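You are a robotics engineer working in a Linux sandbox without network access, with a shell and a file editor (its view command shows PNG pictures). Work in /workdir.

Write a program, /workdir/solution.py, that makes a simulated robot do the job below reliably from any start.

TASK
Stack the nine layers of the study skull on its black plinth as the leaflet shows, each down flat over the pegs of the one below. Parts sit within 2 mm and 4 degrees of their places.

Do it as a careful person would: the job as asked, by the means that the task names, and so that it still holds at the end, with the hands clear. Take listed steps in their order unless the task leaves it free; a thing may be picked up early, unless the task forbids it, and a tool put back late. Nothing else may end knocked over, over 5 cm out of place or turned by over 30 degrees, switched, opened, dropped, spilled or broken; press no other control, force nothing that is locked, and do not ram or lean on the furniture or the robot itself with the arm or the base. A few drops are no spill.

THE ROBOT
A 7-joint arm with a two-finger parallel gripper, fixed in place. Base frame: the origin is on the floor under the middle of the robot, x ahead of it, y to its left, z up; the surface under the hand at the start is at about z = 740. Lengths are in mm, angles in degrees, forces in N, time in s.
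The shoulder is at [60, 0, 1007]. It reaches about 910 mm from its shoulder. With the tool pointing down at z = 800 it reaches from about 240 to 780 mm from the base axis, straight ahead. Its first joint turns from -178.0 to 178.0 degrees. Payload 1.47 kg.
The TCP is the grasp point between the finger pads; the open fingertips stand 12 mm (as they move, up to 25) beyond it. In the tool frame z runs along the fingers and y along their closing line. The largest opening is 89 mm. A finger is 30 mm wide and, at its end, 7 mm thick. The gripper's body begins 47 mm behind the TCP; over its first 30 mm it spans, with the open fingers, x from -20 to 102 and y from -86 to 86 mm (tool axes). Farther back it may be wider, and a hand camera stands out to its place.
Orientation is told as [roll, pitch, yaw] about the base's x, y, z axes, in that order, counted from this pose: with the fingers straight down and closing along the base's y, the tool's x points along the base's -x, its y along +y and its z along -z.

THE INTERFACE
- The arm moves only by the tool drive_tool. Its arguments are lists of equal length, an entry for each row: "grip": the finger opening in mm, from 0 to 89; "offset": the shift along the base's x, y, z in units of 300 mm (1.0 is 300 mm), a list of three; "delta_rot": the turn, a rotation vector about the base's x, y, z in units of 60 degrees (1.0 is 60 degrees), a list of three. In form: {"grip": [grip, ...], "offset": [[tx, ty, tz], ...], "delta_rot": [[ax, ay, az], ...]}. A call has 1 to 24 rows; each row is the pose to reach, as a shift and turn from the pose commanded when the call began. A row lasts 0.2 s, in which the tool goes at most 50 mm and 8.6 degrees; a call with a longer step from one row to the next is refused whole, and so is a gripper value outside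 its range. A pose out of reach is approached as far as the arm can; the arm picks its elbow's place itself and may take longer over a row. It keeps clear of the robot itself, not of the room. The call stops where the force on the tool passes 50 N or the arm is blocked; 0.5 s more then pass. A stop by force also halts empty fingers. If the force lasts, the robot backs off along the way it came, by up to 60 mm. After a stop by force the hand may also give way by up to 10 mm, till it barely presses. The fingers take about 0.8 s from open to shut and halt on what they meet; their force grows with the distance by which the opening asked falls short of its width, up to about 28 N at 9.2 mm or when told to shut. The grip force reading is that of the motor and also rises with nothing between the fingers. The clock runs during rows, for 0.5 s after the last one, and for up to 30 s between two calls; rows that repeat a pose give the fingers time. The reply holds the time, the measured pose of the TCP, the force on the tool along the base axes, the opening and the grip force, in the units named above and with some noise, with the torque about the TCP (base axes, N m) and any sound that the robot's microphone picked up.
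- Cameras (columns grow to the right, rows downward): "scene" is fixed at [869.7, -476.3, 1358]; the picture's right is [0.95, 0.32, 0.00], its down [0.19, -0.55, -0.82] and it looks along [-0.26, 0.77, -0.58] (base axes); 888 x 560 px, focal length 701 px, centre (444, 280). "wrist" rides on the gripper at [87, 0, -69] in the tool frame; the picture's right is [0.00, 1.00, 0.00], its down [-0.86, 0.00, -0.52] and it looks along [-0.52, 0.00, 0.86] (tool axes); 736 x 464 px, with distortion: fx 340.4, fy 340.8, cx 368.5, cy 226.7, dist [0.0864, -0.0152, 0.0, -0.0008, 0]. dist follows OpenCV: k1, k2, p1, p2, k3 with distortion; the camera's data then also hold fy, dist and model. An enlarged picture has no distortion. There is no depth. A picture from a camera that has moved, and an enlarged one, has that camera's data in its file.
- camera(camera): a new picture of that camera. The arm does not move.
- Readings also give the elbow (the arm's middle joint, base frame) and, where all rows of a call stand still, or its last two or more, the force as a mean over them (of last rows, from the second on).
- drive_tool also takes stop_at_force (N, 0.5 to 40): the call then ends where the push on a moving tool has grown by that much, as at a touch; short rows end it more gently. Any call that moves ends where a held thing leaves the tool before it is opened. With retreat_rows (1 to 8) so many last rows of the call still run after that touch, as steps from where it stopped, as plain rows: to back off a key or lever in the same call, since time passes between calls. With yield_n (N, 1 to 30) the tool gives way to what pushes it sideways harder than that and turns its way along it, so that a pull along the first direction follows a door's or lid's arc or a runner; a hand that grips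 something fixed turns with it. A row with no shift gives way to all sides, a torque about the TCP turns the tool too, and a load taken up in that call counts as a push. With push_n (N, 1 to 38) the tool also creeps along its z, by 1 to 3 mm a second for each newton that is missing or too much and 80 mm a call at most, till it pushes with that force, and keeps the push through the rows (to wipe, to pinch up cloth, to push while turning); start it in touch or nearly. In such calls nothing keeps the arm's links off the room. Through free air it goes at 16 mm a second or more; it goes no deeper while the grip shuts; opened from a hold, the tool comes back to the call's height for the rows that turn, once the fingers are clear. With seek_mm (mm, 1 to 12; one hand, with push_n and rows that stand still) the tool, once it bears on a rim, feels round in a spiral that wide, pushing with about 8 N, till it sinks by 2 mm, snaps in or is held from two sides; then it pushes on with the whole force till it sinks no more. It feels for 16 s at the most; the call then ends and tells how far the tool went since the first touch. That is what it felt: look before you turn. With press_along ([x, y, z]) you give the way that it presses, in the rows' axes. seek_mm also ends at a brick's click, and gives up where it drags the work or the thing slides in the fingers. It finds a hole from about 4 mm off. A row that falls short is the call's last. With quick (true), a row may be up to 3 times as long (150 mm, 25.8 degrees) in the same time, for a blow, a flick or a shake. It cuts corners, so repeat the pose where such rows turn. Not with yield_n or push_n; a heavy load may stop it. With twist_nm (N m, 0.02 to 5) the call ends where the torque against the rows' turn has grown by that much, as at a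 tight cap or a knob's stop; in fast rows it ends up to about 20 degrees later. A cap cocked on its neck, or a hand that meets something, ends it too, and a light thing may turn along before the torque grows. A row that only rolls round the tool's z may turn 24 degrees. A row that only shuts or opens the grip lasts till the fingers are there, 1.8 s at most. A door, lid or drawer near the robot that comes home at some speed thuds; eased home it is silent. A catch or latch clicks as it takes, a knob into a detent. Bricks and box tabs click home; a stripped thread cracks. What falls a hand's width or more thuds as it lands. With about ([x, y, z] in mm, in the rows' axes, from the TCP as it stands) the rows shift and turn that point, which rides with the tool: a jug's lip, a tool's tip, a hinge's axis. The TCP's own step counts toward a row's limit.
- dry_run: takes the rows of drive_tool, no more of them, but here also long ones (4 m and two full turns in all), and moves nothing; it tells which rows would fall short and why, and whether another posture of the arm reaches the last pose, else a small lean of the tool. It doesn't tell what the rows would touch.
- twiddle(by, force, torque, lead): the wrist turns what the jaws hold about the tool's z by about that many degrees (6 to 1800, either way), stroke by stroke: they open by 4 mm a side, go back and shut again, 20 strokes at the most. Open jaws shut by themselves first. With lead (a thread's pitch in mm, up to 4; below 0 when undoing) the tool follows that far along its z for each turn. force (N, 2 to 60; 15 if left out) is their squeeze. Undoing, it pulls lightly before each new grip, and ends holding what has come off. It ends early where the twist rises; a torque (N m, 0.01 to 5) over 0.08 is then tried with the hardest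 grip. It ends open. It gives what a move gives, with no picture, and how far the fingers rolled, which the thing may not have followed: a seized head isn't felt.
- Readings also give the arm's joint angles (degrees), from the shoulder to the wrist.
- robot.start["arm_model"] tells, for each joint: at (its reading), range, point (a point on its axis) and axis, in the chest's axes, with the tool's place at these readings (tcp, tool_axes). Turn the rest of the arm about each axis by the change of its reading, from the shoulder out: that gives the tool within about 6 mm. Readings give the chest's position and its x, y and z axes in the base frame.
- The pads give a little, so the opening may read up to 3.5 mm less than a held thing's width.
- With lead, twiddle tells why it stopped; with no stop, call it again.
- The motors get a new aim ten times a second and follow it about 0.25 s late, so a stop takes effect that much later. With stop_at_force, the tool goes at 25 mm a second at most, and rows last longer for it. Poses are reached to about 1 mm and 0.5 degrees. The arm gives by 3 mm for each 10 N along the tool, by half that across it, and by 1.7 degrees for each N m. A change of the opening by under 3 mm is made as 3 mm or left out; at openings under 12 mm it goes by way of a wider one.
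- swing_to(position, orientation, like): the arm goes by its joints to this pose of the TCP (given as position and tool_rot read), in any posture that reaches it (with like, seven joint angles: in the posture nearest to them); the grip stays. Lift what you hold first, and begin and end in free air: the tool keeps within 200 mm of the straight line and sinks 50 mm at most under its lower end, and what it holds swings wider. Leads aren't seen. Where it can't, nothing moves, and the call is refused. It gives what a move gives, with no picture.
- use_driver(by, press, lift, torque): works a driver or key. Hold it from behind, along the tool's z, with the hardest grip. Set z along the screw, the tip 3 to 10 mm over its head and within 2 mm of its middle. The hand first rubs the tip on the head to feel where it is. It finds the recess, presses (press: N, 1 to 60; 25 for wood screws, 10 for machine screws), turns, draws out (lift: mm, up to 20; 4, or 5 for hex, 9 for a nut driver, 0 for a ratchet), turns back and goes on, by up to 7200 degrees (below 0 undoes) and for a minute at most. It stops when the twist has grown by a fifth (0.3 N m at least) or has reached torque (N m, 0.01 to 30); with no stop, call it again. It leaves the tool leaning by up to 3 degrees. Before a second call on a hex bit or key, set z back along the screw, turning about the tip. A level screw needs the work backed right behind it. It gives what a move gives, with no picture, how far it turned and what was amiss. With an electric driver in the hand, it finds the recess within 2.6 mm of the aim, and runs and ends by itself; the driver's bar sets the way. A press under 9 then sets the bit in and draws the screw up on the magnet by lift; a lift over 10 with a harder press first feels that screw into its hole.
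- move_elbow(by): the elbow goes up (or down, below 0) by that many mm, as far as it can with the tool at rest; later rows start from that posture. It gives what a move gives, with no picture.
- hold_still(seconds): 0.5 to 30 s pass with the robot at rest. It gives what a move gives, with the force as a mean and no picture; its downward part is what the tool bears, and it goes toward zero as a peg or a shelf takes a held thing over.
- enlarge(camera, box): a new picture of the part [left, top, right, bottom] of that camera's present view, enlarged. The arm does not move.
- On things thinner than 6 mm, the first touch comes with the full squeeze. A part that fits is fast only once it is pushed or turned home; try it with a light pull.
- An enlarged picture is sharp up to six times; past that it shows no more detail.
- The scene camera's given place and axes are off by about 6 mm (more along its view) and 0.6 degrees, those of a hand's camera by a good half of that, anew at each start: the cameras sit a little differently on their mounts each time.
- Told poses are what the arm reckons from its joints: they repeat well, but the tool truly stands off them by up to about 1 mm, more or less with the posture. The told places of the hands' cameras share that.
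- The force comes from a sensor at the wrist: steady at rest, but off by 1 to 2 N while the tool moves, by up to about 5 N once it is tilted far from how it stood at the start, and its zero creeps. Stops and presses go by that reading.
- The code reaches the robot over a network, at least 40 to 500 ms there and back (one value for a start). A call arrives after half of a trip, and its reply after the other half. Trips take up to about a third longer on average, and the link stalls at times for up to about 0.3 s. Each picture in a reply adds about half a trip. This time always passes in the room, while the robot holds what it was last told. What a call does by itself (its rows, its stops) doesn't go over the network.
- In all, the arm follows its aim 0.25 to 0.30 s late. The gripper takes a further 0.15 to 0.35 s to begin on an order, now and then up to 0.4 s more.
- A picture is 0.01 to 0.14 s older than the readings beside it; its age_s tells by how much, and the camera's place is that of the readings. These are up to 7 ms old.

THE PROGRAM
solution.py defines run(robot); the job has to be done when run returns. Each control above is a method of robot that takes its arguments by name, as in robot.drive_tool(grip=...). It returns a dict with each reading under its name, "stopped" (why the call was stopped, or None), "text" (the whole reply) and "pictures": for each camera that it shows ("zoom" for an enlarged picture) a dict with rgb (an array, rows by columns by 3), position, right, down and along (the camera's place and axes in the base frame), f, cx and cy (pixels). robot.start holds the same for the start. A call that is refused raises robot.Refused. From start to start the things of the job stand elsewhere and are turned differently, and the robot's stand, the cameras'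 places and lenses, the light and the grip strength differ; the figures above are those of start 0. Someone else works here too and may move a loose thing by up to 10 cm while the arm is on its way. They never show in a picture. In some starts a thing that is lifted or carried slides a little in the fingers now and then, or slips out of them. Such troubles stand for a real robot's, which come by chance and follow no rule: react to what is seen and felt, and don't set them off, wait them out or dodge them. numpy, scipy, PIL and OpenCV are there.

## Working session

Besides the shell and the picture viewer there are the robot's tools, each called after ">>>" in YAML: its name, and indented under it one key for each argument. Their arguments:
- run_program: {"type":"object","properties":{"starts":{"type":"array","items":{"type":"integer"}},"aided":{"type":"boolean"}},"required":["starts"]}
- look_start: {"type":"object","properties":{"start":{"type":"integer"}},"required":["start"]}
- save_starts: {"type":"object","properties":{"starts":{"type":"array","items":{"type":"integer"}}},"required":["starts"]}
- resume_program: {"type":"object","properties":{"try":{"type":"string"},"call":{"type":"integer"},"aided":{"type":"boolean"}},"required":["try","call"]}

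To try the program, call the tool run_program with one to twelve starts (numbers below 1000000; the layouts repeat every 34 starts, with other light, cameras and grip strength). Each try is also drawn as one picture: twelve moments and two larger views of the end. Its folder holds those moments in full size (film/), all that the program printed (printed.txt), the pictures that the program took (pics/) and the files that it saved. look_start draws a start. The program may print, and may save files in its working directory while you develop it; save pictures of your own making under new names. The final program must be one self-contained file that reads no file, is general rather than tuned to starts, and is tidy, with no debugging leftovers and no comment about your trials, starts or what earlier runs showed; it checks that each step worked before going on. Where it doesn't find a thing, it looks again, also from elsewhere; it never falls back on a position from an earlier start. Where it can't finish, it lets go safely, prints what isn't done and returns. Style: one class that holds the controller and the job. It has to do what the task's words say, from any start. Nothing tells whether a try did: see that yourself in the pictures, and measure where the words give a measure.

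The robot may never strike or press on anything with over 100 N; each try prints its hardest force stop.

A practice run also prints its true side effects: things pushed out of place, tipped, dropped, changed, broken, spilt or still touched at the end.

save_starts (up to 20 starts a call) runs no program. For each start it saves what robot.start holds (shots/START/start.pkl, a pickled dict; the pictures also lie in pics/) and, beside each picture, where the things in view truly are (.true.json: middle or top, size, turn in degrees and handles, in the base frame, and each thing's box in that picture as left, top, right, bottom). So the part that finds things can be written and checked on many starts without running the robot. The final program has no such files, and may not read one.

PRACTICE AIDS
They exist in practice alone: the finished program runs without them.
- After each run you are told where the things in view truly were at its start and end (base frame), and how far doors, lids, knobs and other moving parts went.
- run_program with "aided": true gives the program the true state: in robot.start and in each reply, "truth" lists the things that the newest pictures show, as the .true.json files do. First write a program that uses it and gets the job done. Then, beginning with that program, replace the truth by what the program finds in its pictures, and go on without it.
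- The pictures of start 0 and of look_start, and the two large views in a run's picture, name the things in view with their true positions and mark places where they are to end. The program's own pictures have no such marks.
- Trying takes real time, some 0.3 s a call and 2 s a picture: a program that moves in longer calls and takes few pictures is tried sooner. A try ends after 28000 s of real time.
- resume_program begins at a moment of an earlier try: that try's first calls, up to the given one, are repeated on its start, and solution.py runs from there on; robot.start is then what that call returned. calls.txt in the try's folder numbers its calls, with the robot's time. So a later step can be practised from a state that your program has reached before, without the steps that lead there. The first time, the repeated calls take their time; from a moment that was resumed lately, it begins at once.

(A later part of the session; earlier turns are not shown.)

```bash
cd /workdir && ls && cat mk.sh && wc -l src/* dev/outlines.py && cat src/a_head.py && cat src/d_hand.py
```

```text
__pycache__
a.png
b.png
c.png
dev
final_v1.py
final_v2.py
final_v3.py
m0.png
m1.png
m2.png
mk.sh
mont.py
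pics
runs
shots
solution.py
src
src_v1
src_v2
src_v3
src_v4
src_v5
src_v6
src_v7
start0
summ.py
tr.sh
#!/bin/bash
cd /workdir
cat src/a_head.py dev/outlines.py src/c_vision.py src/d_hand.py src/e_job.py > dev/core.py
if [ "$1" = final ]; then cat dev/core.py src/f_run.py > solution.py; else cat dev/core.py dev/wrap.py $2 > solution.py; fi
python3 -m py_compile solution.py && wc -l solution.py
   33 src/a_head.py
  317 src/c_vision.py
   83 src/d_hand.py
  723 src/e_job.py
    4 src/f_run.py
   67 dev/outlines.py
 1227 total
"""Stacks the nine layers of the study skull on its plinth.

The hand camera finds each part by its outline. A layer is taken by its middle bar, measured again in the
fingers, lined up with the pegs below and lowered by feel. Lengths are in mm, angles in degrees, poses are
4 x 4 matrices. A layer's frame lies on its underside, midway between its holes, with x toward the face;
the plinth's frame lies on its top, midway between its pegs.
"""
from contextlib import suppress
from itertools import product
from types import SimpleNamespace

import cv2
import numpy as np
from scipy import fft
from scipy.optimize import least_squares
from scipy.spatial.transform import Rotation

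LAYERS = ('chin', 'lower teeth', 'upper teeth', 'cheek', 'eye', 'brow', 'forehead', 'dome', 'crown')
THICKNESS = 11.2
PEG_HEIGHT = 7.0
KNOB = -1.8
PLINTH_HEIGHT = 16.0
BOARD_HEIGHT = 8.0
TABLE = 740.0
LEAFLET_LEAN = 30.0
ASIDE = 115.0
TOLERANCE = (2.0, 4.0)
TROUBLES_PER_LAYER = 10
UPRIGHT = (5, 0.02, 0.02, 3)
ALL_ROUND = range(0, 360, 5)

# Outlines in tenths of a mm, with the material on their left: 'top' on the upper face, 'foot' on the
# underside, 'brim' where the upper face meets a sloping side. All but dome and crown are mirrored in y.


# ---- The hand

DOWN = np.diag([-1.0, 1, -1, 1])
OUTWARD = np.diag([1.0, -1, -1, 1])
WIDE = 89.0

# Where the fingers may take a layer: its width there, the best x, the ends of the slots beside its bar, and
# how low the tips go.
HOLDS = {
    'chin': (72, 22, (0, 0), 3.5), 'lower teeth': (14, -16.5, (-32, 0), 4.5),
    'upper teeth': (14, -14, (-54, 18), 4.0), 'cheek': (14, -4, (-46, 28), 3.5), 'eye': (14, -12, (-57, 33), 3.5),
    'brow': (14, 0, (-43, 28), 3.5), 'forehead': (14, -14, (-43, 17), 3.5), 'dome': (14, 9.3, (-6, 24), 5.3),
    'crown': (14, KNOB, (0, 0), 17.5)}
SHORT_SLOTS = ('lower teeth', 'dome')


def hand_boxes(opening):
    """The spans of the finger links, the gripper's body, the camera and the wrist, in the tool's frame."""
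    links = 53 + 0.38 * opening
    return (((-12, 12), (-links, links), (-100, -36)), ((-25, 25), (-52, 52), (-160, -48)),
            ((-60, 45), (-45, 45), (-240, -83)), ((70, 115), (-50, 50), (-100, -55)),
            ((-60, 60), (-60, 60), (-320, -240)))


def hand_corners(opening):
    return np.vstack([corners(*spans) for spans in hand_boxes(opening)])


def hand_room(points, opening):
    """The gap between the hand behind its fingers and points in the tool's frame."""
    return min(box_distance(points, *zip(*spans)) for spans in hand_boxes(opening))


def tip_length(opening):
    """How far the fingertips stand beyond the TCP."""
    return np.sqrt(55 ** 2 - (opening / 2 - 9) ** 2) - 29.8


def finger_room(points, opening):
    """The gap between the fingers and points in the tool's frame."""
    points = np.c_[points[:, 0], np.abs(points[:, 1]) - opening / 2, points[:, 2] - tip_length(opening)]
    return min(box_distance(points, (-16, 0, -60), (16, 7, 0)), box_distance(points, (-9, 0, -60), (9, 13, -9.5)))


def fingers_at(floor, pitch, opening):
    """The tool's pose, leaning toward x, with the lowest corner of the fingertips at the height floor."""
    height = floor + 15 * np.sin(np.radians(pitch))
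    return shift(z=height) @ spin(y=-pitch) @ OUTWARD @ shift(z=-tip_length(opening))


def holds_of(name, model):
    """The ways to hold a layer, each with the tool's pose in the layer's frame.

    A peg can be pinched from any side, which serves to fetch a layer but is not firm enough to stack it.
    """
    width, best, (first, last), floor = HOLDS[name]
    outline = model[(model[:, 7] == 0) & (np.abs(model[:, 1]) > 5), :2]
    walls = np.vstack([np.c_[outline, np.full(len(outline), z)] for z in (3, 7, THICKNESS)])
    holds = []
    for yaw, pitch in product(range(0, 360, 30 if name == 'crown' else 180), (0, 8, 16, 24, 30, 36)):
        past_lowest_corner = 15 * np.cos(np.radians(pitch)) * np.cos(np.radians(yaw))
        for x in (best, *(np.arange(first, last, 4.0) + past_lowest_corner)):
            tool = shift(x) @ spin(z=yaw) @ fingers_at(floor, pitch, width)
            if name in ('chin', 'crown'):
                room, opening = 3.0, width + 14
            else:
                room, opening = max((finger_room(apply(inverse(tool), walls), w), w) for w in (17, 18, 20, 22, 24))
            if room > 0.6:
                cost = pitch + 0.3 * abs(x - best) + 4 * max(2.5 - room, 0)
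                holds.append(SimpleNamespace(tool=tool, x=x, opening=opening, width=width, firm=True, cost=cost))
    for x, yaw, pitch in product(pegs_of(name), range(0, 360, 20), (0, 24, 30, 36, 42)):
        beyond = 15 * np.cos(np.radians(pitch)) - 1 if pitch else 0
        tool = shift(x) @ spin(z=yaw) @ shift(beyond) @ fingers_at(THICKNESS, pitch, 6)
        cost = 40 + pitch + 0.3 * abs(x - best)
        holds.append(SimpleNamespace(tool=tool, x=x, opening=12, width=6, firm=False, cost=cost))
    return holds


def blend(a, b, share):
    rotation = turn(share * turn_of(b[:3, :3] @ a[:3, :3].T)) @ a[:3, :3]
    return frame(rotation, a[:3, 3] + share * (b[:3, 3] - a[:3, 3]))
```

```bash
cd /workdir && sed -n 1,420p src/e_job.py
```

```text
class SkullStacker:
    """The controller and the job. A step that fails raises RuntimeError; work then goes on from what is seen."""

    def __init__(self, robot):
        self.robot = robot
        self.models = {name: layer_model(name) for name in LAYERS}
        self.models.update(plinth=plinth_model(), pegs=pegs_model(), leaflet=leaflet_model())
        self.holds = {}
        self.shoulder = np.add(robot.start['chest position'], robot.start['arm_model']['point'][1])
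        self.read(robot.start)
        self.opening = self.width
        self.camera = inverse(self.tool) @ camera_of(robot.start['pictures']['wrist'])
        self.mount_error = np.eye(4)
        self.places = {}
        self.spots = []
        self.lost = set()
        self.pegs = None
        self.offset = np.eye(4)
        self.trim = np.zeros(3)
        self.held = None
        self.stacked = 0
        self.nudges = dict.fromkeys(LAYERS, 3)

    # ---- Moving

    def read(self, reply):
        self.reply = reply
        self.width = reply['gripper_width']
        self.tool = frame(Rotation.from_euler('xyz', reply['tool_rot'], degrees=True).as_matrix(),
                          reply['position']) @ DOWN

    def drive(self, rows, origin, **options):
        self.read(self.robot.drive_tool(
            grip=[float(self.opening)] * len(rows),
            offset=[((row[:3, 3] - origin[:3, 3]) / 300).tolist() for row in rows],
            delta_rot=[(turn_of(row[:3, :3] @ origin[:3, :3].T) / 60).tolist() for row in rows], **options))
        if self.held and (self.width < self.held.width / 2 or 'left the tool' in str(self.reply['stopped'])):
            held, self.held = self.held, None
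            self.places[held.name] = self.tool @ held.pose
            self.lost.add(held.name)
            self.grip(held.opening)
            raise RuntimeError(f'the {held.name} layer has slipped out of the fingers')

    def follow(self, waypoints, step=40.0, **options):
        """Drives through the waypoints, and tells whether the tool got to the last."""
        rows = [self.tool]
        for goal in waypoints:
            start = rows[-1]
            distance, angle = difference(start, goal)
            count = int(max(distance / step, angle / 7.5)) + 1
            rows += [blend(start, goal, (i + 1) / count) for i in range(count)]
        rows += [rows[-1]] * 2
        for first in range(0, len(rows) - 1, 22):
            part = rows[first + 1:first + 23]
            self.drive(part, rows[first], **options)
            distance, angle = difference(self.tool, part[-1])
            if self.reply['stopped'] or distance > 8 or angle > 4:
                return False
        return True

    def move(self, *waypoints, step=40.0):
        if not self.follow(waypoints, step):
            raise RuntimeError(f"the arm did not get to its goal ({self.reply['stopped'] or 'it fell short'})")

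    def land(self, *waypoints):
        """Moves, ending with a distinct shift and turn, as the arm leaves out very small steps."""
        goal = waypoints[-1]
        self.move(*waypoints[:-1], shift(z=3) @ goal @ spin(z=1.4), goal)

    def feel_down(self, goal, force):
        """Goes slowly to a pose, stopping at a touch. Returns how far above it the tool ended."""
        self.follow([goal], step=np.clip(difference(self.tool, goal)[0] / 19, 1.2, 2), stop_at_force=force)
        return self.tool[2, 3] - goal[2, 3]

    def seek_holes(self):
        """Feels round with a light push, till the held layer sinks over the pegs that it rests on."""
        self.drive([self.tool] * 2, self.tool, push_n=6, seek_mm=4, press_along=[0, 0, -1])

    def grip(self, opening):
        self.opening = opening
        self.drive([self.tool], self.tool)

    def rise(self, height, step=20.0):
        self.move(self.pulled_in(shift(z=height) @ self.tool), step=step)

    def polar(self, tool):
        """A pose as azimuth, radius, height, tilt (two components) and roll from 'camera outward'."""
        away = tool[:3, 3] - self.shoulder
        local = (spin(z=-heading(away)) @ tool @ OUTWARD)[:3, :3]
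        axis = np.cross((0, 0, 1), local[:, 2])
        tilt = axis * tilt_of(local) / max(np.linalg.norm(axis), 1e-9)
        roll = heading((turn(-tilt) @ local)[:, 0])
        return np.array([heading(away), np.hypot(*away[:2]), tool[2, 3], tilt[0], tilt[1], roll])

    def from_polar(self, azimuth, radius, z, tilt_x=0.0, tilt_y=0.0, roll=0.0):
        return (shift(*self.shoulder[:2], z) @ spin(z=azimuth) @ shift(radius) @ spin(tilt_x, tilt_y)
                @ spin(z=roll) @ OUTWARD)

    def spare_reach(self, tool):
        """How much farther the stretched arm would reach; the last two links are 247 and 76 long."""
        away = tool[:3, 3] - self.shoulder
        along = away @ tool[:3, 2]
        return 641 - np.hypot(np.sqrt(away @ away - along ** 2) - 76, along - 247)

    def bulk(self):
        """The corners of the open hand and its load, in the tool's frame."""
        parts = [hand_corners(WIDE), corners((-16, 16), (-58, 0, 58), (0, 20))]
        if self.held:
            parts.append(self.outline(self.held.name, self.held.pose))
        return np.vstack(parts)

    def leaflet_room(self, tool):
        if 'leaflet' not in self.places:
            return np.inf
        points = apply(inverse(self.places['leaflet']) @ tool, self.bulk())
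        return box_distance(points, (0, -210, -150), (310, 210, 0)) - 15

    def allows(self, tool):
        _, radius, *_, roll = self.polar(tool)
        return (self.spare_reach(tool) > 0 and radius > 200 and abs(roll) + tilt_of(tool) < 168
                and self.leaflet_room(tool) > 0)

    def pulled_in(self, tool):
        """The pose, drawn toward the robot as far as the reach and the leaflet ask."""
        inward = spin(z=self.polar(tool)[0])[:3, 0] * -4
        while min(self.spare_reach(tool) + 3, self.leaflet_room(tool)) < 0 and self.polar(tool)[1] > 250:
            tool = shift(*inward) @ tool
        return tool

    def lifted(self, tool):
        """The pose, raised till the fingers and their load pass over the loose layers and the stack."""
        lowest = apply(tool, self.bulk())[:, 2].min()
        floor = TABLE + BOARD_HEIGHT + 42
        if 'plinth' in self.places:
            top = TABLE + PLINTH_HEIGHT + self.stacked * THICKNESS + (25 if self.held else 45)
            apart = np.linalg.norm((tool - self.places['plinth'])[:2, 3])
            floor = max(floor, top - max(apart - 180, 0))
        return self.pulled_in(shift(z=max(floor - lowest, 0)) @ tool)

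    def skirting(self, tool):
        """The pose, pushed aside so that a load passes beside the stack, unless it starts from over it."""
        if not self.held:
            return tool
        start, away = ((pose @ self.held.pose - self.places['plinth'])[:2, 3] for pose in (self.tool, tool))
        berth = min(np.hypot(*start), ASIDE)
        return shift(*away * max(berth / (np.hypot(*away) + 0.1) - 1, 0)) @ tool

    def travel(self, goal):
        """Goes round the robot to a pose, over all things, rolling as the wrist allows. A load is carried low."""
        start, end = self.polar(self.tool), self.polar(goal)
        if self.held:
            end[2] = min(start[2], end[2])
        start[5] += 360 * round((-self.reply['joint angles'][6] - start[5]) / 360)
        span = np.abs(end - start)
        count = int(max(np.linalg.norm((goal - self.tool)[:3, 3]) / 32, (span[0] + span[3:].sum()) / 7)) + 1
        path = [self.from_polar(*(start + (end - start) * i / count)) for i in range(count + 1)]
        self.land(*(self.lifted(self.skirting(tool)) for tool in path), goal)

    def straighten_arm(self):
        """Brings the elbow back on top, high over the table, where it has swung to the side."""
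        if abs(self.reply['joint angles'][2]) < 25:
            return
        azimuth, *_, roll = self.polar(self.tool)
        roll = np.clip(roll, -140, 140)
        self.travel(self.from_polar(azimuth, 430, TABLE + 340, roll=roll))
        try:
            self.read(self.robot.swing_to(position=self.reply['position'], orientation=self.reply['tool_rot'],
                                          like=[float(azimuth), -10, 0, 105, 0, 65, float(-roll)]))
        except self.robot.Refused:
            self.read(self.robot.move_elbow(by=300))

    # ---- Seeing

    def look(self, around=None):
        """A view of the hand camera, enlarged to the given points, without the fingers."""
        wrist = self.robot.start['pictures']['wrist']
        whole = np.array(wrist['rgb'].shape[1::-1])
        low, high = np.zeros(2), whole
        if around is not None:
            camera = self.tool @ self.mount_error @ self.camera
            lens = SimpleNamespace(camera=camera, f=wrist['f'], centre=np.array([wrist['cx'], wrist['cy']]))
            pixels = project(lens, around)[0]
            low, high = np.clip(pixels.min(0) - 12, 0, whole - 100), np.clip(pixels.max(0) + 12, 100, whole)
        picture = self.robot.enlarge(camera='wrist', box=[int(v) for v in (*low, *high)])['pictures']['zoom']
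        view = make_view(picture, self.tool @ self.mount_error @ inverse(self.tool) @ camera_of(picture))
        tip = tip_length(self.width)
        for side in (-1, 1):
            pad = side * self.width / 2
            for spans in (((-17, 17), (pad - side, pad + 8 * side), (tip + 2, tip - 41)),
                          ((-10, 10), (pad, pad + 15 * side), (tip - 7, tip - 41)),
                          ((-17, 17), (pad + 3 * side, pad + 32 * side), (tip - 37, -60))):
                blank_out(view, apply(self.tool, corners(*spans)))
        return view

    def scene_view(self):
        picture = self.robot.camera(camera='scene')['pictures']['scene']
        return make_view(picture, camera_of(picture))

    def stand_over(self, pose, z, roll=0.0):
        """Brings the open hand over a place, to look at it."""
        self.opening = WIDE
        self.travel(self.pulled_in(self.from_polar(*self.polar(pose)[:2], z, roll=roll)))

    def outline(self, name, pose, margin=0.0):
        points = self.models[name][:, :3]
        return apply(pose, corners(*zip(points.min(0) - [margin, margin, 0], points.max(0) + [margin, margin, 0])))

    def points_of(self, names):
        places = self.places | {LAYERS[i]: self.places['plinth'] @ seat(i) for i in range(self.stacked)}
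        return np.vstack([apply(places[name], self.models[name][::4, :3]) for name in names])

    def hide(self, view, name, pose):
        """Leaves out of the view what a layer covers."""
        body = self.models[name][::5, :3]
        blank_out(view, apply(pose, np.vstack([body * [1.05, 1.05, z] for z in (0, 1)])))

    def match(self, view, name, guess, radius, angles, spread=(10, 10, 8, 15), footless=False):
        """The best fit of a thing near a guess, or None. The foot is left out where it shows no clear edge."""
        model = self.models[name]
        if footless:
            model = model[model[:, 2] > 1]
        guesses = [guess] + search(view, marks_of(name, model), guess, radius, angles, 1.5, 2)
        if angles == ALL_ROUND:
            guesses = all_headings(name, guesses)
        best = max((fit(view, model, pose, spread) for pose in guesses), key=lambda f: f.support * f.score)
        return best if best.support > (0.5 if self.held else 0.6) and best.score > 0.15 else None

    def sight(self, name):
        """Looks at a loose thing from where the hand is, and notes its place."""
        view = self.look(self.outline(name, self.places[name], 20))
        found = self.match(view, name, self.places[name], 50, ALL_ROUND)
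        if found:
            self.places[name] = found.pose
            found.upright = shows_brass(view, self.models[name], found.pose)
        return found

    def locate(self, name):
        """Finds a layer that was moved or has fallen: level or leaning near its last place, else anywhere."""
        self.lost.add(name)
        self.straighten_arm()
        last = self.places[name]
        top = TABLE + PLINTH_HEIGHT + self.stacked * THICKNESS
        near_stack = np.linalg.norm((last - self.places['plinth'])[:2, 3]) < 200
        planes = [shift(*last[:2, 3], z) for z in np.arange(TABLE + 4, (top if near_stack else TABLE) + 25, 12)]
        planes += self.leanings() if near_stack else []
        for roll in (0, 100, -100):
            self.stand_over(last, top + 110, roll)
            view = self.look(shift(*last[:2, 3], TABLE)[:3, 3] + corners((-150, 150), (-150, 150), (10,)))
            fits = [self.match(view, name, plane, 130, ALL_ROUND)
                    for plane in planes if faces(plane, view.camera[:3, 3])]
            best = max(filter(None, fits), key=lambda found: found.score, default=None)
            if best and best.score > 0.6:
                self.places[name] = best.pose
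                break
        else:
            self.survey([name])
        self.lost.discard(name)

    def leanings(self):
        """Tilted planes in which a layer may lean on the plinth or on the stack."""
        supports = [(['plinth'], [22]), (LAYERS[:self.stacked], [22, 36, 50, 64, 78])]
        return [plane for names, tilts in supports if names for tilt in tilts
                for plane in touching_planes(self.points_of(names), tilt)]

    def survey(self, names):
        """Searches the table from above, turning farther and farther from the plinth, or at first from the hand."""
        azimuth = self.polar(self.places.get('plinth', self.tool))[0]
        least = {name: 0.5 if name == 'plinth' else 0.65 for name in names}
        best = dict(least)
        self.opening = WIDE
        self.straighten_arm()
        for swing, tilt in ((0, 40), (-30, 34), (30, 34), (-65, 34), (65, 34), (0, 20)):
            self.travel(self.from_polar(np.clip(azimuth + swing, -110, 110), 450, TABLE + 400, 0, -tilt))
            self.pick_out(self.look(), best, self.from_polar(azimuth + swing, 520, 0))
            if all(score > (0.55 if name == 'plinth' else 0.8) for name, score in best.items()):
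                return
        self.pick_out(self.scene_view(), best, self.from_polar(azimuth, 520, 0))
        missing = [name for name in names if best[name] == least[name]]
        if missing:
            raise RuntimeError('not found: ' + ', '.join(missing))

    def pick_out(self, view, best, middle):
        """Notes the places of those things that this view shows better than earlier ones."""
        for index in range(self.stacked):
            self.hide(view, LAYERS[index], self.places['plinth'] @ seat(index))
        for name in [name for name, score in best.items() if score < 0.9]:
            plane = shift(*middle[:2, 3], TABLE + (PLINTH_HEIGHT if name == 'plinth' else BOARD_HEIGHT))
            model = self.models[name]
            for guess in all_headings(name, search(view, marks_of(name, model), plane, 480, ALL_ROUND, 2.5, 4)):
                found = fit(view, model, guess, (10, 4, 4, 10), (6, 3, 2, 1.5))
                score = found.score - 0.13 * (name == 'crown' and not shows_brass(view, model, found.pose))
                if score > best[name]:
                    best[name], self.places[name] = score, found.pose

    def find_leaflet(self):
        """Finds the leaflet that stands behind the plinth, to keep the hand off it."""
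        first = self.robot.start['pictures']['scene']
        plane = spin(z=heading(self.places['plinth'][:3, 3])) @ shift(700, 0, TABLE)
        for get_view in (lambda: make_view(first, camera_of(first)), self.scene_view, self.look):
            view = get_view()
            for guess in search(view, marks_of('leaflet', None), plane, 500, range(-80, 81, 2), 10, 8):
                found = fit(view, self.models['leaflet'], guess @ spin(y=LEAFLET_LEAN - 90), (40, 10, 1, 5),
                            (60, 30, 15, 8, 4))
                if found.score > 0.62:
                    self.places['leaflet'] = found.pose
                    return

    def calibrate(self):
        """Finds how the hand camera truly sits, but for its height, by looking at one layer from several sides."""
        def stations(name):
            azimuth = self.polar(self.places[name])[0]
            middle = shift(*self.places[name][:2, 3], TABLE + BOARD_HEIGHT + THICKNESS) @ spin(z=azimuth)
            return [middle @ spin(z=roll) @ shift(x, y, z) @ OUTWARD for roll, x, y, z in (
                (-20, 40, 0, 170), (-50, 0, 50, 95), (-135, 0, 0, 70), (50, 0, -50, 95), (135, 0, 0, 70))]

        def misses(values):
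            error, pose = (frame(turn(v[3:]), v[:3]) for v in (values[:6], values[6:]))
            seen = [(apply(inverse(tool @ error @ self.camera) @ last @ pose, found.points) * found.planes).sum(1)
                    + 0.15 * found.size for tool, found in sightings]
            return np.concatenate([*seen, values[:6] / [5, 5, 0.01, 0.5, 0.5, 0.5]])

        for name in sorted(LAYERS[1:6], key=lambda name: abs(self.polar(self.places[name])[1] - 470)):
            if not all(map(self.allows, stations(name))):
                continue
            sightings = []
            for station in stations(name):
                self.travel(station)
                found = self.sight(name)
                if not found:
                    break
                sightings.append((self.tool, found))
            else:
                last = self.places[name]
                result = least_squares(misses, np.zeros(12))
                if np.std(result.fun) < 0.3:
                    self.mount_error = frame(turn(result.x[3:6]), result.x[:3])
                    return
        raise RuntimeError('the hand camera could not be calibrated')

    def view_plinth(self):
        """A view from over one end of the plinth, where none of its sides shows."""
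        plinth = levelled(self.places['plinth'])
        ends = [plinth @ spin(z=yaw) @ shift(5, 0, self.stacked * THICKNESS + 130) @ spin(y=-10) @ OUTWARD
                for yaw in (0, 180)]
        self.opening = WIDE
        self.travel(self.pulled_in(min(ends, key=lambda end: abs(self.polar(end)[5]))))
        return self.look(np.vstack([self.outline('plinth', plinth, 8),
                                    self.outline(LAYERS[self.stacked], plinth @ seat(self.stacked), 8)]))

    def calibrate_height(self):
        """Sets the hand camera's height on the tool by the plinth, whose top is at a known height."""
        found = self.match(self.view_plinth(), 'plinth', levelled(self.places['plinth']), 30, range(-10, 11, 5),
                           (10, 10, 0.3, 15))
        if not found:
            raise RuntimeError('the plinth is not where it was')
        excess = found.pose[2, 3] - TABLE - PLINTH_HEIGHT
        self.mount_error = shift(z=excess) @ self.mount_error
        self.places['plinth'] = levelled(found.pose, TABLE + PLINTH_HEIGHT)

    # ---- Picking

    def can_hold(self, tool, things, opening=WIDE):
        return (self.allows(tool) and self.allows(shift(z=25) @ tool)
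                and apply(tool, hand_corners(opening))[:, 2].min() > TABLE + BOARD_HEIGHT + 4
                and hand_room(apply(inverse(tool), things), opening) > PEG_HEIGHT)

    def plan(self, name, pose, direct_only):
        """The best hold on a layer at a pose. It is direct if the arm can keep it all the way to the stack."""
        if name not in self.holds:
            self.holds[name] = holds_of(name, self.models[name])
        target = self.places['plinth'] @ seat(LAYERS.index(name))
        things = self.points_of({'plinth', *LAYERS} - {name})
        best, least = None, np.inf
        for hold in sorted(self.holds[name], key=lambda hold: hold.cost):
            tool = pose @ hold.tool
            if (hold.cost < least and (hold.firm or not direct_only) and self.can_hold(tool, things, hold.opening)
                    and finger_room(apply(inverse(pose @ shift(z=15) @ hold.tool), things), hold.opening) > 0):
                upright = tilt_of(hold.tool) < 20
                hold.direct = hold.firm and (upright or direct_only) and self.can_hold(target @ hold.tool, things)
                crowded = min(finger_room(apply(inverse(tool), things), w) for w in (hold.width, hold.opening)) < 1
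                rolls = [abs(self.polar(end @ hold.tool)[5]) for end in (pose, target)[:1 + hold.direct]]
                hold.effort = (hold.cost + 50 * (not hold.direct) + 150 * crowded + 2 * max(tilt_of(tool) - 42, 0)
                               + sum(0.01 * roll + 0.5 * max(roll - 140, 0) for roll in rolls))
                if hold.effort < least and (hold.direct or not direct_only):
                    best, least = hold, hold.effort
        return best

    def shun(self, name, hold):
        """Has the next plan prefer holds from other directions."""
        for similar in self.holds[name]:
            similar.cost += 50 * (difference(similar.tool, hold.tool)[1] < 15)

    def approach(self, name, direct_only):
        """Brings the fingers over a layer, looking at it again till it lies where it was last seen."""
        for _ in range(6):
            before = self.places[name]
            hold = self.plan(name, before, direct_only)
            if not hold:
                self.lost.add(name)
                raise RuntimeError(f'the {name} layer lies where the hand cannot take it')
            self.opening = hold.opening
            try:
                self.travel(self.pulled_in(before @ shift(z=42) @ hold.tool))
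            except RuntimeError:
                self.shun(name, hold)
                raise
            found = self.sight(name)
            if not found:
                self.locate(name)
                continue
            distance, angle = difference(before, found.pose)
            if distance < 15 and angle < 8 and self.spare_reach(found.pose @ hold.tool) > -3:
                if not found.upright:
                    self.shun(name, hold)
                    raise RuntimeError(f'the {name} layer lies upside down')
                return hold
        raise RuntimeError(f'the hand could not be brought to the {name} layer')
```

```bash
cd /workdir && sed -n 420,723p src/e_job.py; cat src/f_run.py; cat dev/wrap.py
```

```text
    def grasp(self, name, hold):
        pose = self.places[name]
        self.land(pose @ shift(z=15) @ hold.tool)
        press = 0 if hold.firm else 1.8
        reached = abs(self.feel_down(pose @ shift(z=-press) @ hold.tool, 5)) < 2.5 + press
        if reached:
            self.grip(0)
        if not (reached and max(hold.width - 5, 2) < self.width < hold.width + 3):
            self.grip(hold.opening)
            for similar in self.holds[name]:
                similar.cost += 50 * (abs(similar.x - hold.x) < 3 and similar.firm == hold.firm)
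            raise RuntimeError(f'the fingers did not get hold of the {name} layer')
        self.held = SimpleNamespace(name=name, pose=inverse(self.tool) @ pose, width=self.width,
                                    opening=max(hold.opening, self.width + 3.8))
        del self.holds[name]

    def pick(self, name, direct_only=False):
        hold = self.approach(name, direct_only)
        self.grasp(name, hold)
        self.rise(15, step=5)
        return hold

    def measure_held(self):
        """Finds how the layer sits in the fingers, and tells whether it was seen."""
        expected = self.tool @ self.held.pose
        view = self.look(self.outline(self.held.name, expected, 8))
        found = self.match(view, self.held.name, expected, 20, range(-20, 21, 4), (5, 5, 8, 8))
        if found:
            self.held.pose = inverse(self.tool) @ found.pose
        return bool(found)

    def free_place(self):
        """A place where a layer once lay, clear of all things, from which the held one can be taken directly."""
        name = self.held.name
        things = self.points_of({'plinth', *LAYERS} - {name})
        box = self.outline(name, np.eye(4))[:, :2]
        options = []
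        for (azimuth, radius), inward, yaw in product(self.spots, (0, 50, 100), range(0, 360, 30)):
            pose = self.from_polar(azimuth, radius - inward, TABLE + BOARD_HEIGHT, roll=yaw) @ OUTWARD
            tool = pose @ inverse(self.held.pose)
            room = box_distance(apply(inverse(pose), things)[:, :2], box.min(0), box.max(0))
            if room > 10 and (not inward or radius - inward > 520) and self.can_hold(tool, things):
                distance, angle = difference(self.tool, tool)
                cost = 2 * inward + max(radius - 640, 0) + 0.1 * distance + 0.3 * angle - 3 * min(room, 30)
                options.append((cost, pose))
        best, least = None, np.inf
        for cost, pose in sorted(options, key=lambda option: option[0])[:40]:
            hold = cost < least and self.plan(name, pose, True)
            if hold and cost + 5 * hold.effort < least:
                best, least = pose, cost + 5 * hold.effort
        if best is None:
            raise RuntimeError(f'there is no free place for the {name} layer')
        return best

    def set_aside(self):
        self.travel(shift(z=20) @ self.free_place() @ inverse(self.held.pose))
        self.put_down()

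    def put_down(self):
        """Lowers the held layer on what is below it, and lets go."""
        height = (self.tool @ self.held.pose)[2, 3] - TABLE
        self.feel_down(shift(z=-height - 4) @ self.tool, 4)
        self.let_go()

    def let_go(self):
        """Opens the fingers a little and draws them out.

        Shutting them then tells whether the layer came along; if so, it is set back and they are wiggled free.
        """
        held, self.held = self.held, None
        down = self.tool
        self.places[held.name] = down @ held.pose
        for wiggle in (0, 4, -5, 6, -7):
            self.grip(held.opening)
            if wiggle:
                self.move(*(down @ spin(z=share * wiggle) for share in (1, -1, 0.5, 0)))
            self.rise(26, step=5)
            self.grip(0)
            if self.width < held.width / 2:
                self.grip(WIDE)
                return
            self.feel_down(down, 4)
        self.held = held
        raise RuntimeError(f'the {held.name} layer hangs on the fingers')

    # ---- Stacking

    def sight_top(self, margin, radius, angles):
        """Notes the plinth's place by what is uppermost on it, and tells whether that was seen."""
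        name, place = (LAYERS[self.stacked - 1], seat(self.stacked - 1)) if self.stacked else ('pegs', np.eye(4))
        expected = levelled(self.places['plinth'], TABLE + PLINTH_HEIGHT) @ place
        view = self.look(self.outline(name, expected, margin))
        if self.held:
            self.hide(view, self.held.name, self.tool @ self.held.pose)
        found = self.match(view, name, expected, radius, angles, (10, 3, 0.2, 10), footless=name in LAYERS)
        if not found or abs((found.pose - expected)[2, 3]) > 5:
            return False
        self.places['plinth'] = levelled(found.pose) @ inverse(place)
        return True

    def measure_stack(self):
        """Looks past the held layer at the top of the stack, and notes where its pegs will put that layer."""
        def merit(tool):
            _, radius, *_, roll = self.polar(tool)
            return (min(self.spare_reach(tool), self.leaflet_room(tool), radius - 215, 30)
                    - 5 * max(abs(roll) - 160, 0) - 0.06 * difference(self.tool, tool)[0] - 0.01 * radius)

        for _ in range(3):
            before = levelled(self.places['plinth'])
            goal = before @ seat(self.stacked) @ inverse(self.held.pose)
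            aside = max((shift(z=60) @ goal @ shift(0, side * ASIDE) for side in (-1, 1)), key=merit)
            self.travel(self.pulled_in(aside))
            if not self.measure_held():
                raise RuntimeError(f'the {self.held.name} layer is not seen in the fingers')
            if not self.sight_top(10, 30, range(-20, 21, 4)):
                break
            distance, angle = difference(before, self.places['plinth'])
            if distance < 15 and angle < 8:
                self.pegs = self.places['plinth'] @ seat(self.stacked)
                return
        self.lost.add('plinth')
        raise RuntimeError('the stack is not where it was')

    def aim(self):
        """The place over the pegs that makes up, within their play, for the offset of the layer below."""
        back = -self.offset[:2, 3] * 0.8 / max(np.hypot(*self.offset[:2, 3]), 0.8)
        return self.pegs @ shift(*back) @ spin(z=-np.clip(heading(self.offset[:3, 0]), -0.6, 0.6))

    def put_on(self):
        """Lowers the held layer over the pegs until it lies flat, and lets go."""
        def above(height):
            return shift(z=height) @ self.aim() @ inverse(self.held.pose) @ shift(*self.trim)

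        def gap():
            return (self.tool - above(0))[2, 3]

        for _ in range(3):
            self.measure_stack()
            self.land(above(30), above(PEG_HEIGHT + 4))
            if self.held.name != 'crown' and self.measure_held():
                self.land(above(PEG_HEIGHT + 4))
            for _ in range(2):
                if gap() > 1.5:
                    self.feel_down(above(-8), 6)
            if 1.5 < gap() < PEG_HEIGHT + 2:
                self.seek_holes()
            if abs(gap()) < 2.5:
                self.pegs[:2, 3] = (self.tool @ self.held.pose)[:2, 3]
                self.let_go()
                return
            self.rise(20, step=5)
        raise RuntimeError(f'the {self.held.name} layer does not go over the pegs')

    def is_seated(self, name):
        """Looks whether a layer lies flat on its pegs, and notes its offset from its place on the plinth."""
        self.pegs = levelled(self.pegs, TABLE + PLINTH_HEIGHT + self.stacked * THICKNESS)
        if name == 'crown' and not all(map(self.knob_in_place, (0, 80))):
            return False
        view = self.view_plinth()
        found = self.match_on_pegs(view, name)
        free = found if name == 'crown' else self.match(view, name, self.pegs, 10, [0], footless=True)
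        if not (found and free):
            return False
        off = inverse(self.pegs) @ free.pose
        if np.hypot(*off[:2, 3]) > 3.5 or abs(off[2, 3]) > 2.5 or tilt_of(off) > 1.5:
            return False
        implied = found.pose @ inverse(seat(self.stacked))
        for index in range(self.stacked + 1):
            self.hide(view, LAYERS[index], implied @ seat(index))
        plinth = self.match(view, 'plinth', implied, 5, [0], UPRIGHT)
        if not plinth or difference(implied, plinth.pose)[0] > 4.5:
            self.lost.add('plinth')
            return False
        self.offset = inverse(plinth.pose @ seat(self.stacked)) @ found.pose
        return True

    def match_on_pegs(self, view, name):
        return self.match(view, name, self.pegs, 10, [0], UPRIGHT, footless=True)

    def knob_in_place(self, roll):
        """Of a seated crown only the knob stands out; seen from two sides, it tells place and height."""
        self.stand_over(self.pegs, self.pegs[2, 3] + 95, roll)
        found = self.match_on_pegs(self.look(self.outline('crown', self.pegs, 10)), 'crown')
        return bool(found) and difference(self.pegs, found.pose)[0] < 2.8

    def confirm_seat(self, name):
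        if not self.is_seated(name):
            self.lost.add(name)
            raise RuntimeError(f'the {name} layer does not lie flat in its place')

    def tolerance_used(self):
        """The offset of the uppermost layer, as a share of what is allowed."""
        return np.divide(difference(np.eye(4), self.offset), TOLERANCE).max()

    def nudge(self, name):
        """Takes the uppermost layer again and slides it, within the play of the pegs, over the plinth's middle.

        In short slots the fingers lean, as upright they would wedge between the ends.
        """
        self.holds[name] = [hold for hold in holds_of(name, self.models[name])
                            if name not in SHORT_SLOTS or tilt_of(hold.tool) > 12]
        hold = self.plan(name, self.pegs, True)
        if not hold:
            return
        self.opening = hold.opening
        self.travel(shift(z=42) @ self.pegs @ hold.tool)
        found = self.match_on_pegs(self.look(self.outline(name, self.pegs, 10)), name)
        self.places[name] = found.pose if found else self.pegs
        self.grasp(name, hold)
        goal = self.places[name] @ inverse(self.offset) @ hold.tool
        self.move(shift(z=self.tool[2, 3] - goal[2, 3]) @ goal)
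        self.pegs = self.tool @ self.held.pose
        self.let_go()

    def find_stack(self):
        """Finds the bare plinth anew, or the stack by its uppermost layer, unless a stray one may hide that."""
        def seen_from(roll):
            top = self.places['plinth'] @ seat(self.stacked)
            self.stand_over(top, top[2, 3] + 130, roll)
            return self.sight_top(110, 120, ALL_ROUND)

        if not self.stacked:
            self.survey(['plinth'])
        elif LAYERS[self.stacked] not in self.lost and not any(map(seen_from, (0, 100, -100))):
            self.stacked -= 1
            self.lost.add(LAYERS[self.stacked])
            self.offset = np.eye(4)
        self.lost.discard('plinth')
        self.pegs = None

    # ---- The job

    def prepare(self):
        """Finds all things, and calibrates the hand camera."""
        self.rise(max(TABLE + 340 - self.tool[2, 3], 0))
        self.survey(['plinth'])
        self.survey(['plinth', *LAYERS])
        self.find_leaflet()
        spots = [self.polar(self.places[name])[:2] for name in LAYERS]
        self.calibrate()
        self.calibrate_height()
        self.spots = spots

    def stack_next(self):
        if 'plinth' in self.lost:
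            self.find_stack()
        name = LAYERS[self.stacked]
        let_go_there = self.pegs is not None and difference(self.pegs, self.places[name])[0] < 35
        if not (let_go_there and self.is_seated(name)):
            if name in self.lost:
                self.locate(name)
            self.straighten_arm()
            hold = self.pick(name)
            if not hold.direct:
                self.set_aside()
                hold = self.pick(name, direct_only=True)
            self.put_on()
            self.confirm_seat(name)
            self.trim -= 0.3 * np.clip(self.offset[:3, 3], -1.5, 1.5) @ hold.tool[:3, :3]
        while self.nudges[name] and self.tolerance_used() > 0.5:
            self.nudges[name] -= 1
            self.nudge(name)
            self.confirm_seat(name)
        if self.tolerance_used() > 1:
            print(f'The {name} layer lies on its pegs, but could not be brought close enough to its place.')
        self.lost.discard(name)
        self.pegs = None
        self.stacked += 1

    def clear_hand(self):
        """Draws the hand out of wherever it is, and empties it."""
        self.rise(25, step=8)
        if self.held:
            self.set_aside()

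    def withdraw(self):
        """Lets go of what is still held, and lifts the hand clear."""
        for step in (self.set_aside, self.put_down, self.let_go):
            with suppress(RuntimeError, self.robot.Refused):
                if self.held:
                    step()
        with suppress(RuntimeError, self.robot.Refused):
            self.rise(80)

    def work(self):
        troubles, in_trouble = [0] * len(LAYERS), False
        while self.stacked < len(LAYERS) and max(troubles) < TROUBLES_PER_LAYER:
            try:
                if in_trouble:
                    self.clear_hand()
                if not self.spots:
                    self.prepare()
                self.stack_next()
                in_trouble = False
            except (RuntimeError, self.robot.Refused) as trouble:
                print(f'Trouble: {trouble}.')
                troubles[self.stacked] += 1
                in_trouble = True
        self.withdraw()
        if self.stacked < len(LAYERS):
            print('Giving up. Not stacked: ' + ', '.join(LAYERS[self.stacked:]) + '.')
        else:
            print('All nine layers are stacked.')


def run(robot):
    SkullStacker(robot).work()


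# ---------------- practice-only logging
import pickle, time, traceback
CX={'chin':9.2,'lower teeth':12.5,'upper teeth':-3.5,'cheek':2.9,'eye':-12.1,'brow':.4,'forehead':-14.1,'dome':.4,'crown':-4.2,'plinth':7}
def wrap(a): return (a+180)%360-180
def pstr(T): return str(np.round(T[:3,3],2).tolist())+str(np.round(turn_of(T),2).tolist())
class Spy:
    def __init__(s,robot): s.r=robot; s.start=robot.start; s.Refused=robot.Refused; s.f=open('trace.txt','w'); s.truth={}; s.pic=None; s.n=0
    def log(s,*a): print(*a,file=s.f); s.f.flush()
    def __getattr__(s,k):
        def call(**kw):
            r=getattr(s.r,k)(**kw); s.n+=1
            if 'position' in r and k!='camera':
                extra=[l for l in r['text'].split('\n') if l.split(':')[0] not in ('clock','position','tool_rot','force','wrist_torque','gripper_width','finger_force','joint angles','elbow','chest position','chest axes',"joints allow a turn about the tool's z of")]
                s.log('   .',s.n,k[:5],len(kw.get('grip',[])),r['clock'],r['position'],r['tool_rot'],'F',r['force'],'w',r['gripper_width'],'ff',r['finger_force'],'q',[round(q) for q in r["joint angles"]],r['stopped'] or '',' '.join(extra)[:200])
            else: s.pic=list(r['pictures'].values())[0]
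            t=r.get('truth')
            if t:
                for x in (t['things'] if isinstance(t,dict) else t):
                    n=x['name'].replace(' layer','').replace('skull ','')
                    if n in CX:
                        o=s.truth.get(n)
                        if o and (np.abs(np.subtract(o['centre'],x['centre'])).max()>1.5) and not (s.job.held and s.job.held.name==n): s.log('   T moved',n,o['centre'],o.get('yaw'),'->',x['centre'],x.get('yaw'),x.get('tilt'))
                        s.truth[n]=x
            return r
        return call
class Dev(SkullStacker):
    rec=[]
    def match(s,view,name,guess,*a,**k):
        f=super().match(view,name,guess,*a,**k)
        who=traceback.extract_stack()[-2].name
        if who=='locate' and not f and s.rec and s.rec[-1].get('n')==s.robot.n: return f
        s.rec.append(dict(n=s.robot.n,who=who,name=name,guess=guess,a=a,k=k,pic=cv2.imencode('.png',s.robot.pic['rgb'])[1],f=view.f,centre=view.centre,camera=view.camera,free=cv2.imencode('.png',view.free)[1],tool=s.tool,found=f and f.pose,truth=dict(s.robot.truth),width=s.width))
        s.robot.log(' M',len(s.rec)-1,who,name,'NONE' if not f else f'sup {f.support:.2f} sc {f.score:.2f} vs guess {pstr(inverse(guess)@f.pose)} z {f.pose[2,3]:.2f} tilt {tilt_of(f.pose):.2f}')
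        return f
    def calibrate(s):
        super().calibrate(); s.robot.log('MOUNT',pstr(s.mount_error))
    def calibrate_height(s):
        super().calibrate_height(); s.robot.log('MOUNT',pstr(s.mount_error))
    def nudge(s,name):
        s.robot.log('NUDGE',name); s.offs.append('N'); p=s.pegs.copy(); super().nudge(name); s.robot.log(' nudged by',pstr(inverse(p)@s.pegs))
    def pick_out(s,view,best,middle):
        super().pick_out(view,best,middle); s.robot.log('SURVEY',{k[:5]:round(float(v),2) for k,v in best.items()})
    def pick(s,name,**k):
        s.robot.log('PICK',name); return super().pick(name,**k)
    def approach(s,name,d):
        h=super().approach(name,d); s.robot.log(' HOLD x',h.x,'pitch',round(tilt_of(h.tool)),'open',h.opening,'cost',round(h.cost,1),'firm',h.firm,'direct',h.direct,'r/roll',s.polar(s.places[name]@h.tool)[[1,5]].round()); return h
    def seek_holes(s): super().seek_holes(); s.robot.log('SEEK',[l for l in s.reply['text'].split('\n') if 'went since' in l],s.reply['stopped'])
    def let_go(s):
        n=s.robot.n; name=s.held.name; super().let_go()
        if s.robot.n>n+4: print('HANG',name,s.robot.n-n)
    def set_aside(s): s.robot.log('SET ASIDE'); super().set_aside()
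    def locate(s,name): s.robot.log('LOCATE',name); super().locate(name); s.robot.log(' located',pstr(s.places[name]))
    def find_stack(s): s.robot.log('FIND STACK'); super().find_stack()
    def clear_hand(s): s.robot.log('TROUBLE'); super().clear_hand()
    def find_leaflet(s): super().find_leaflet(); s.robot.log('LEAFLET',pstr(s.places['leaflet']) if 'leaflet' in s.places else 'NONE')
    def is_seated(s,name):
        r=super().is_seated(name); s.robot.log(' SEATED',name,r,pstr(s.offset),'trim',s.trim.round(2)); s.offs.append(s.offset[:2,3].round(1).tolist()); return r
    offs=[]
    def feel_down(s,goal,force):
        g=super().feel_down(goal,force); s.robot.log(' feel_down left',round(g,2),'xy',np.round((s.tool-goal)[:2,3],2)); return g
def run(robot):
    spy=Spy(robot); d=Dev(spy); spy.job=d; t0=time.time()
    try:
        d.work()
        if spy.truth:
            spy.camera(camera='scene'); T=spy.truth; p=T['plinth']; C=dict(zip(LAYERS,(8.5,11.5,-4.2,2.2,-11.7,0,-14,.2,-4.2))); Z=(765,776,787,799,810,821,832,842,860)
            P=shift(*p['centre'][:2])@spin(z=p['yaw']-90)@shift(-7); e=[]
            for i,n in enumerate(LAYERS):
                q=(P@seat(i)@shift(C[n]))[:2,3]; e.append((round(float(np.linalg.norm(q-T[n]['centre'][:2])),1),round(T[n]['centre'][2]-Z[i]),round(wrap(T[n]['yaw']-p['yaw']))))
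            print('END err',str(e).replace(', ',','))
    except Exception: traceback.print_exc()
    finally:
        pickle.dump(d.rec,open('rec.pkl','wb')); print('real',round(time.time()-t0),'calls',spy.n,'clock',d.reply['clock'],'offsets',str(d.offs).replace(', ',','))
```

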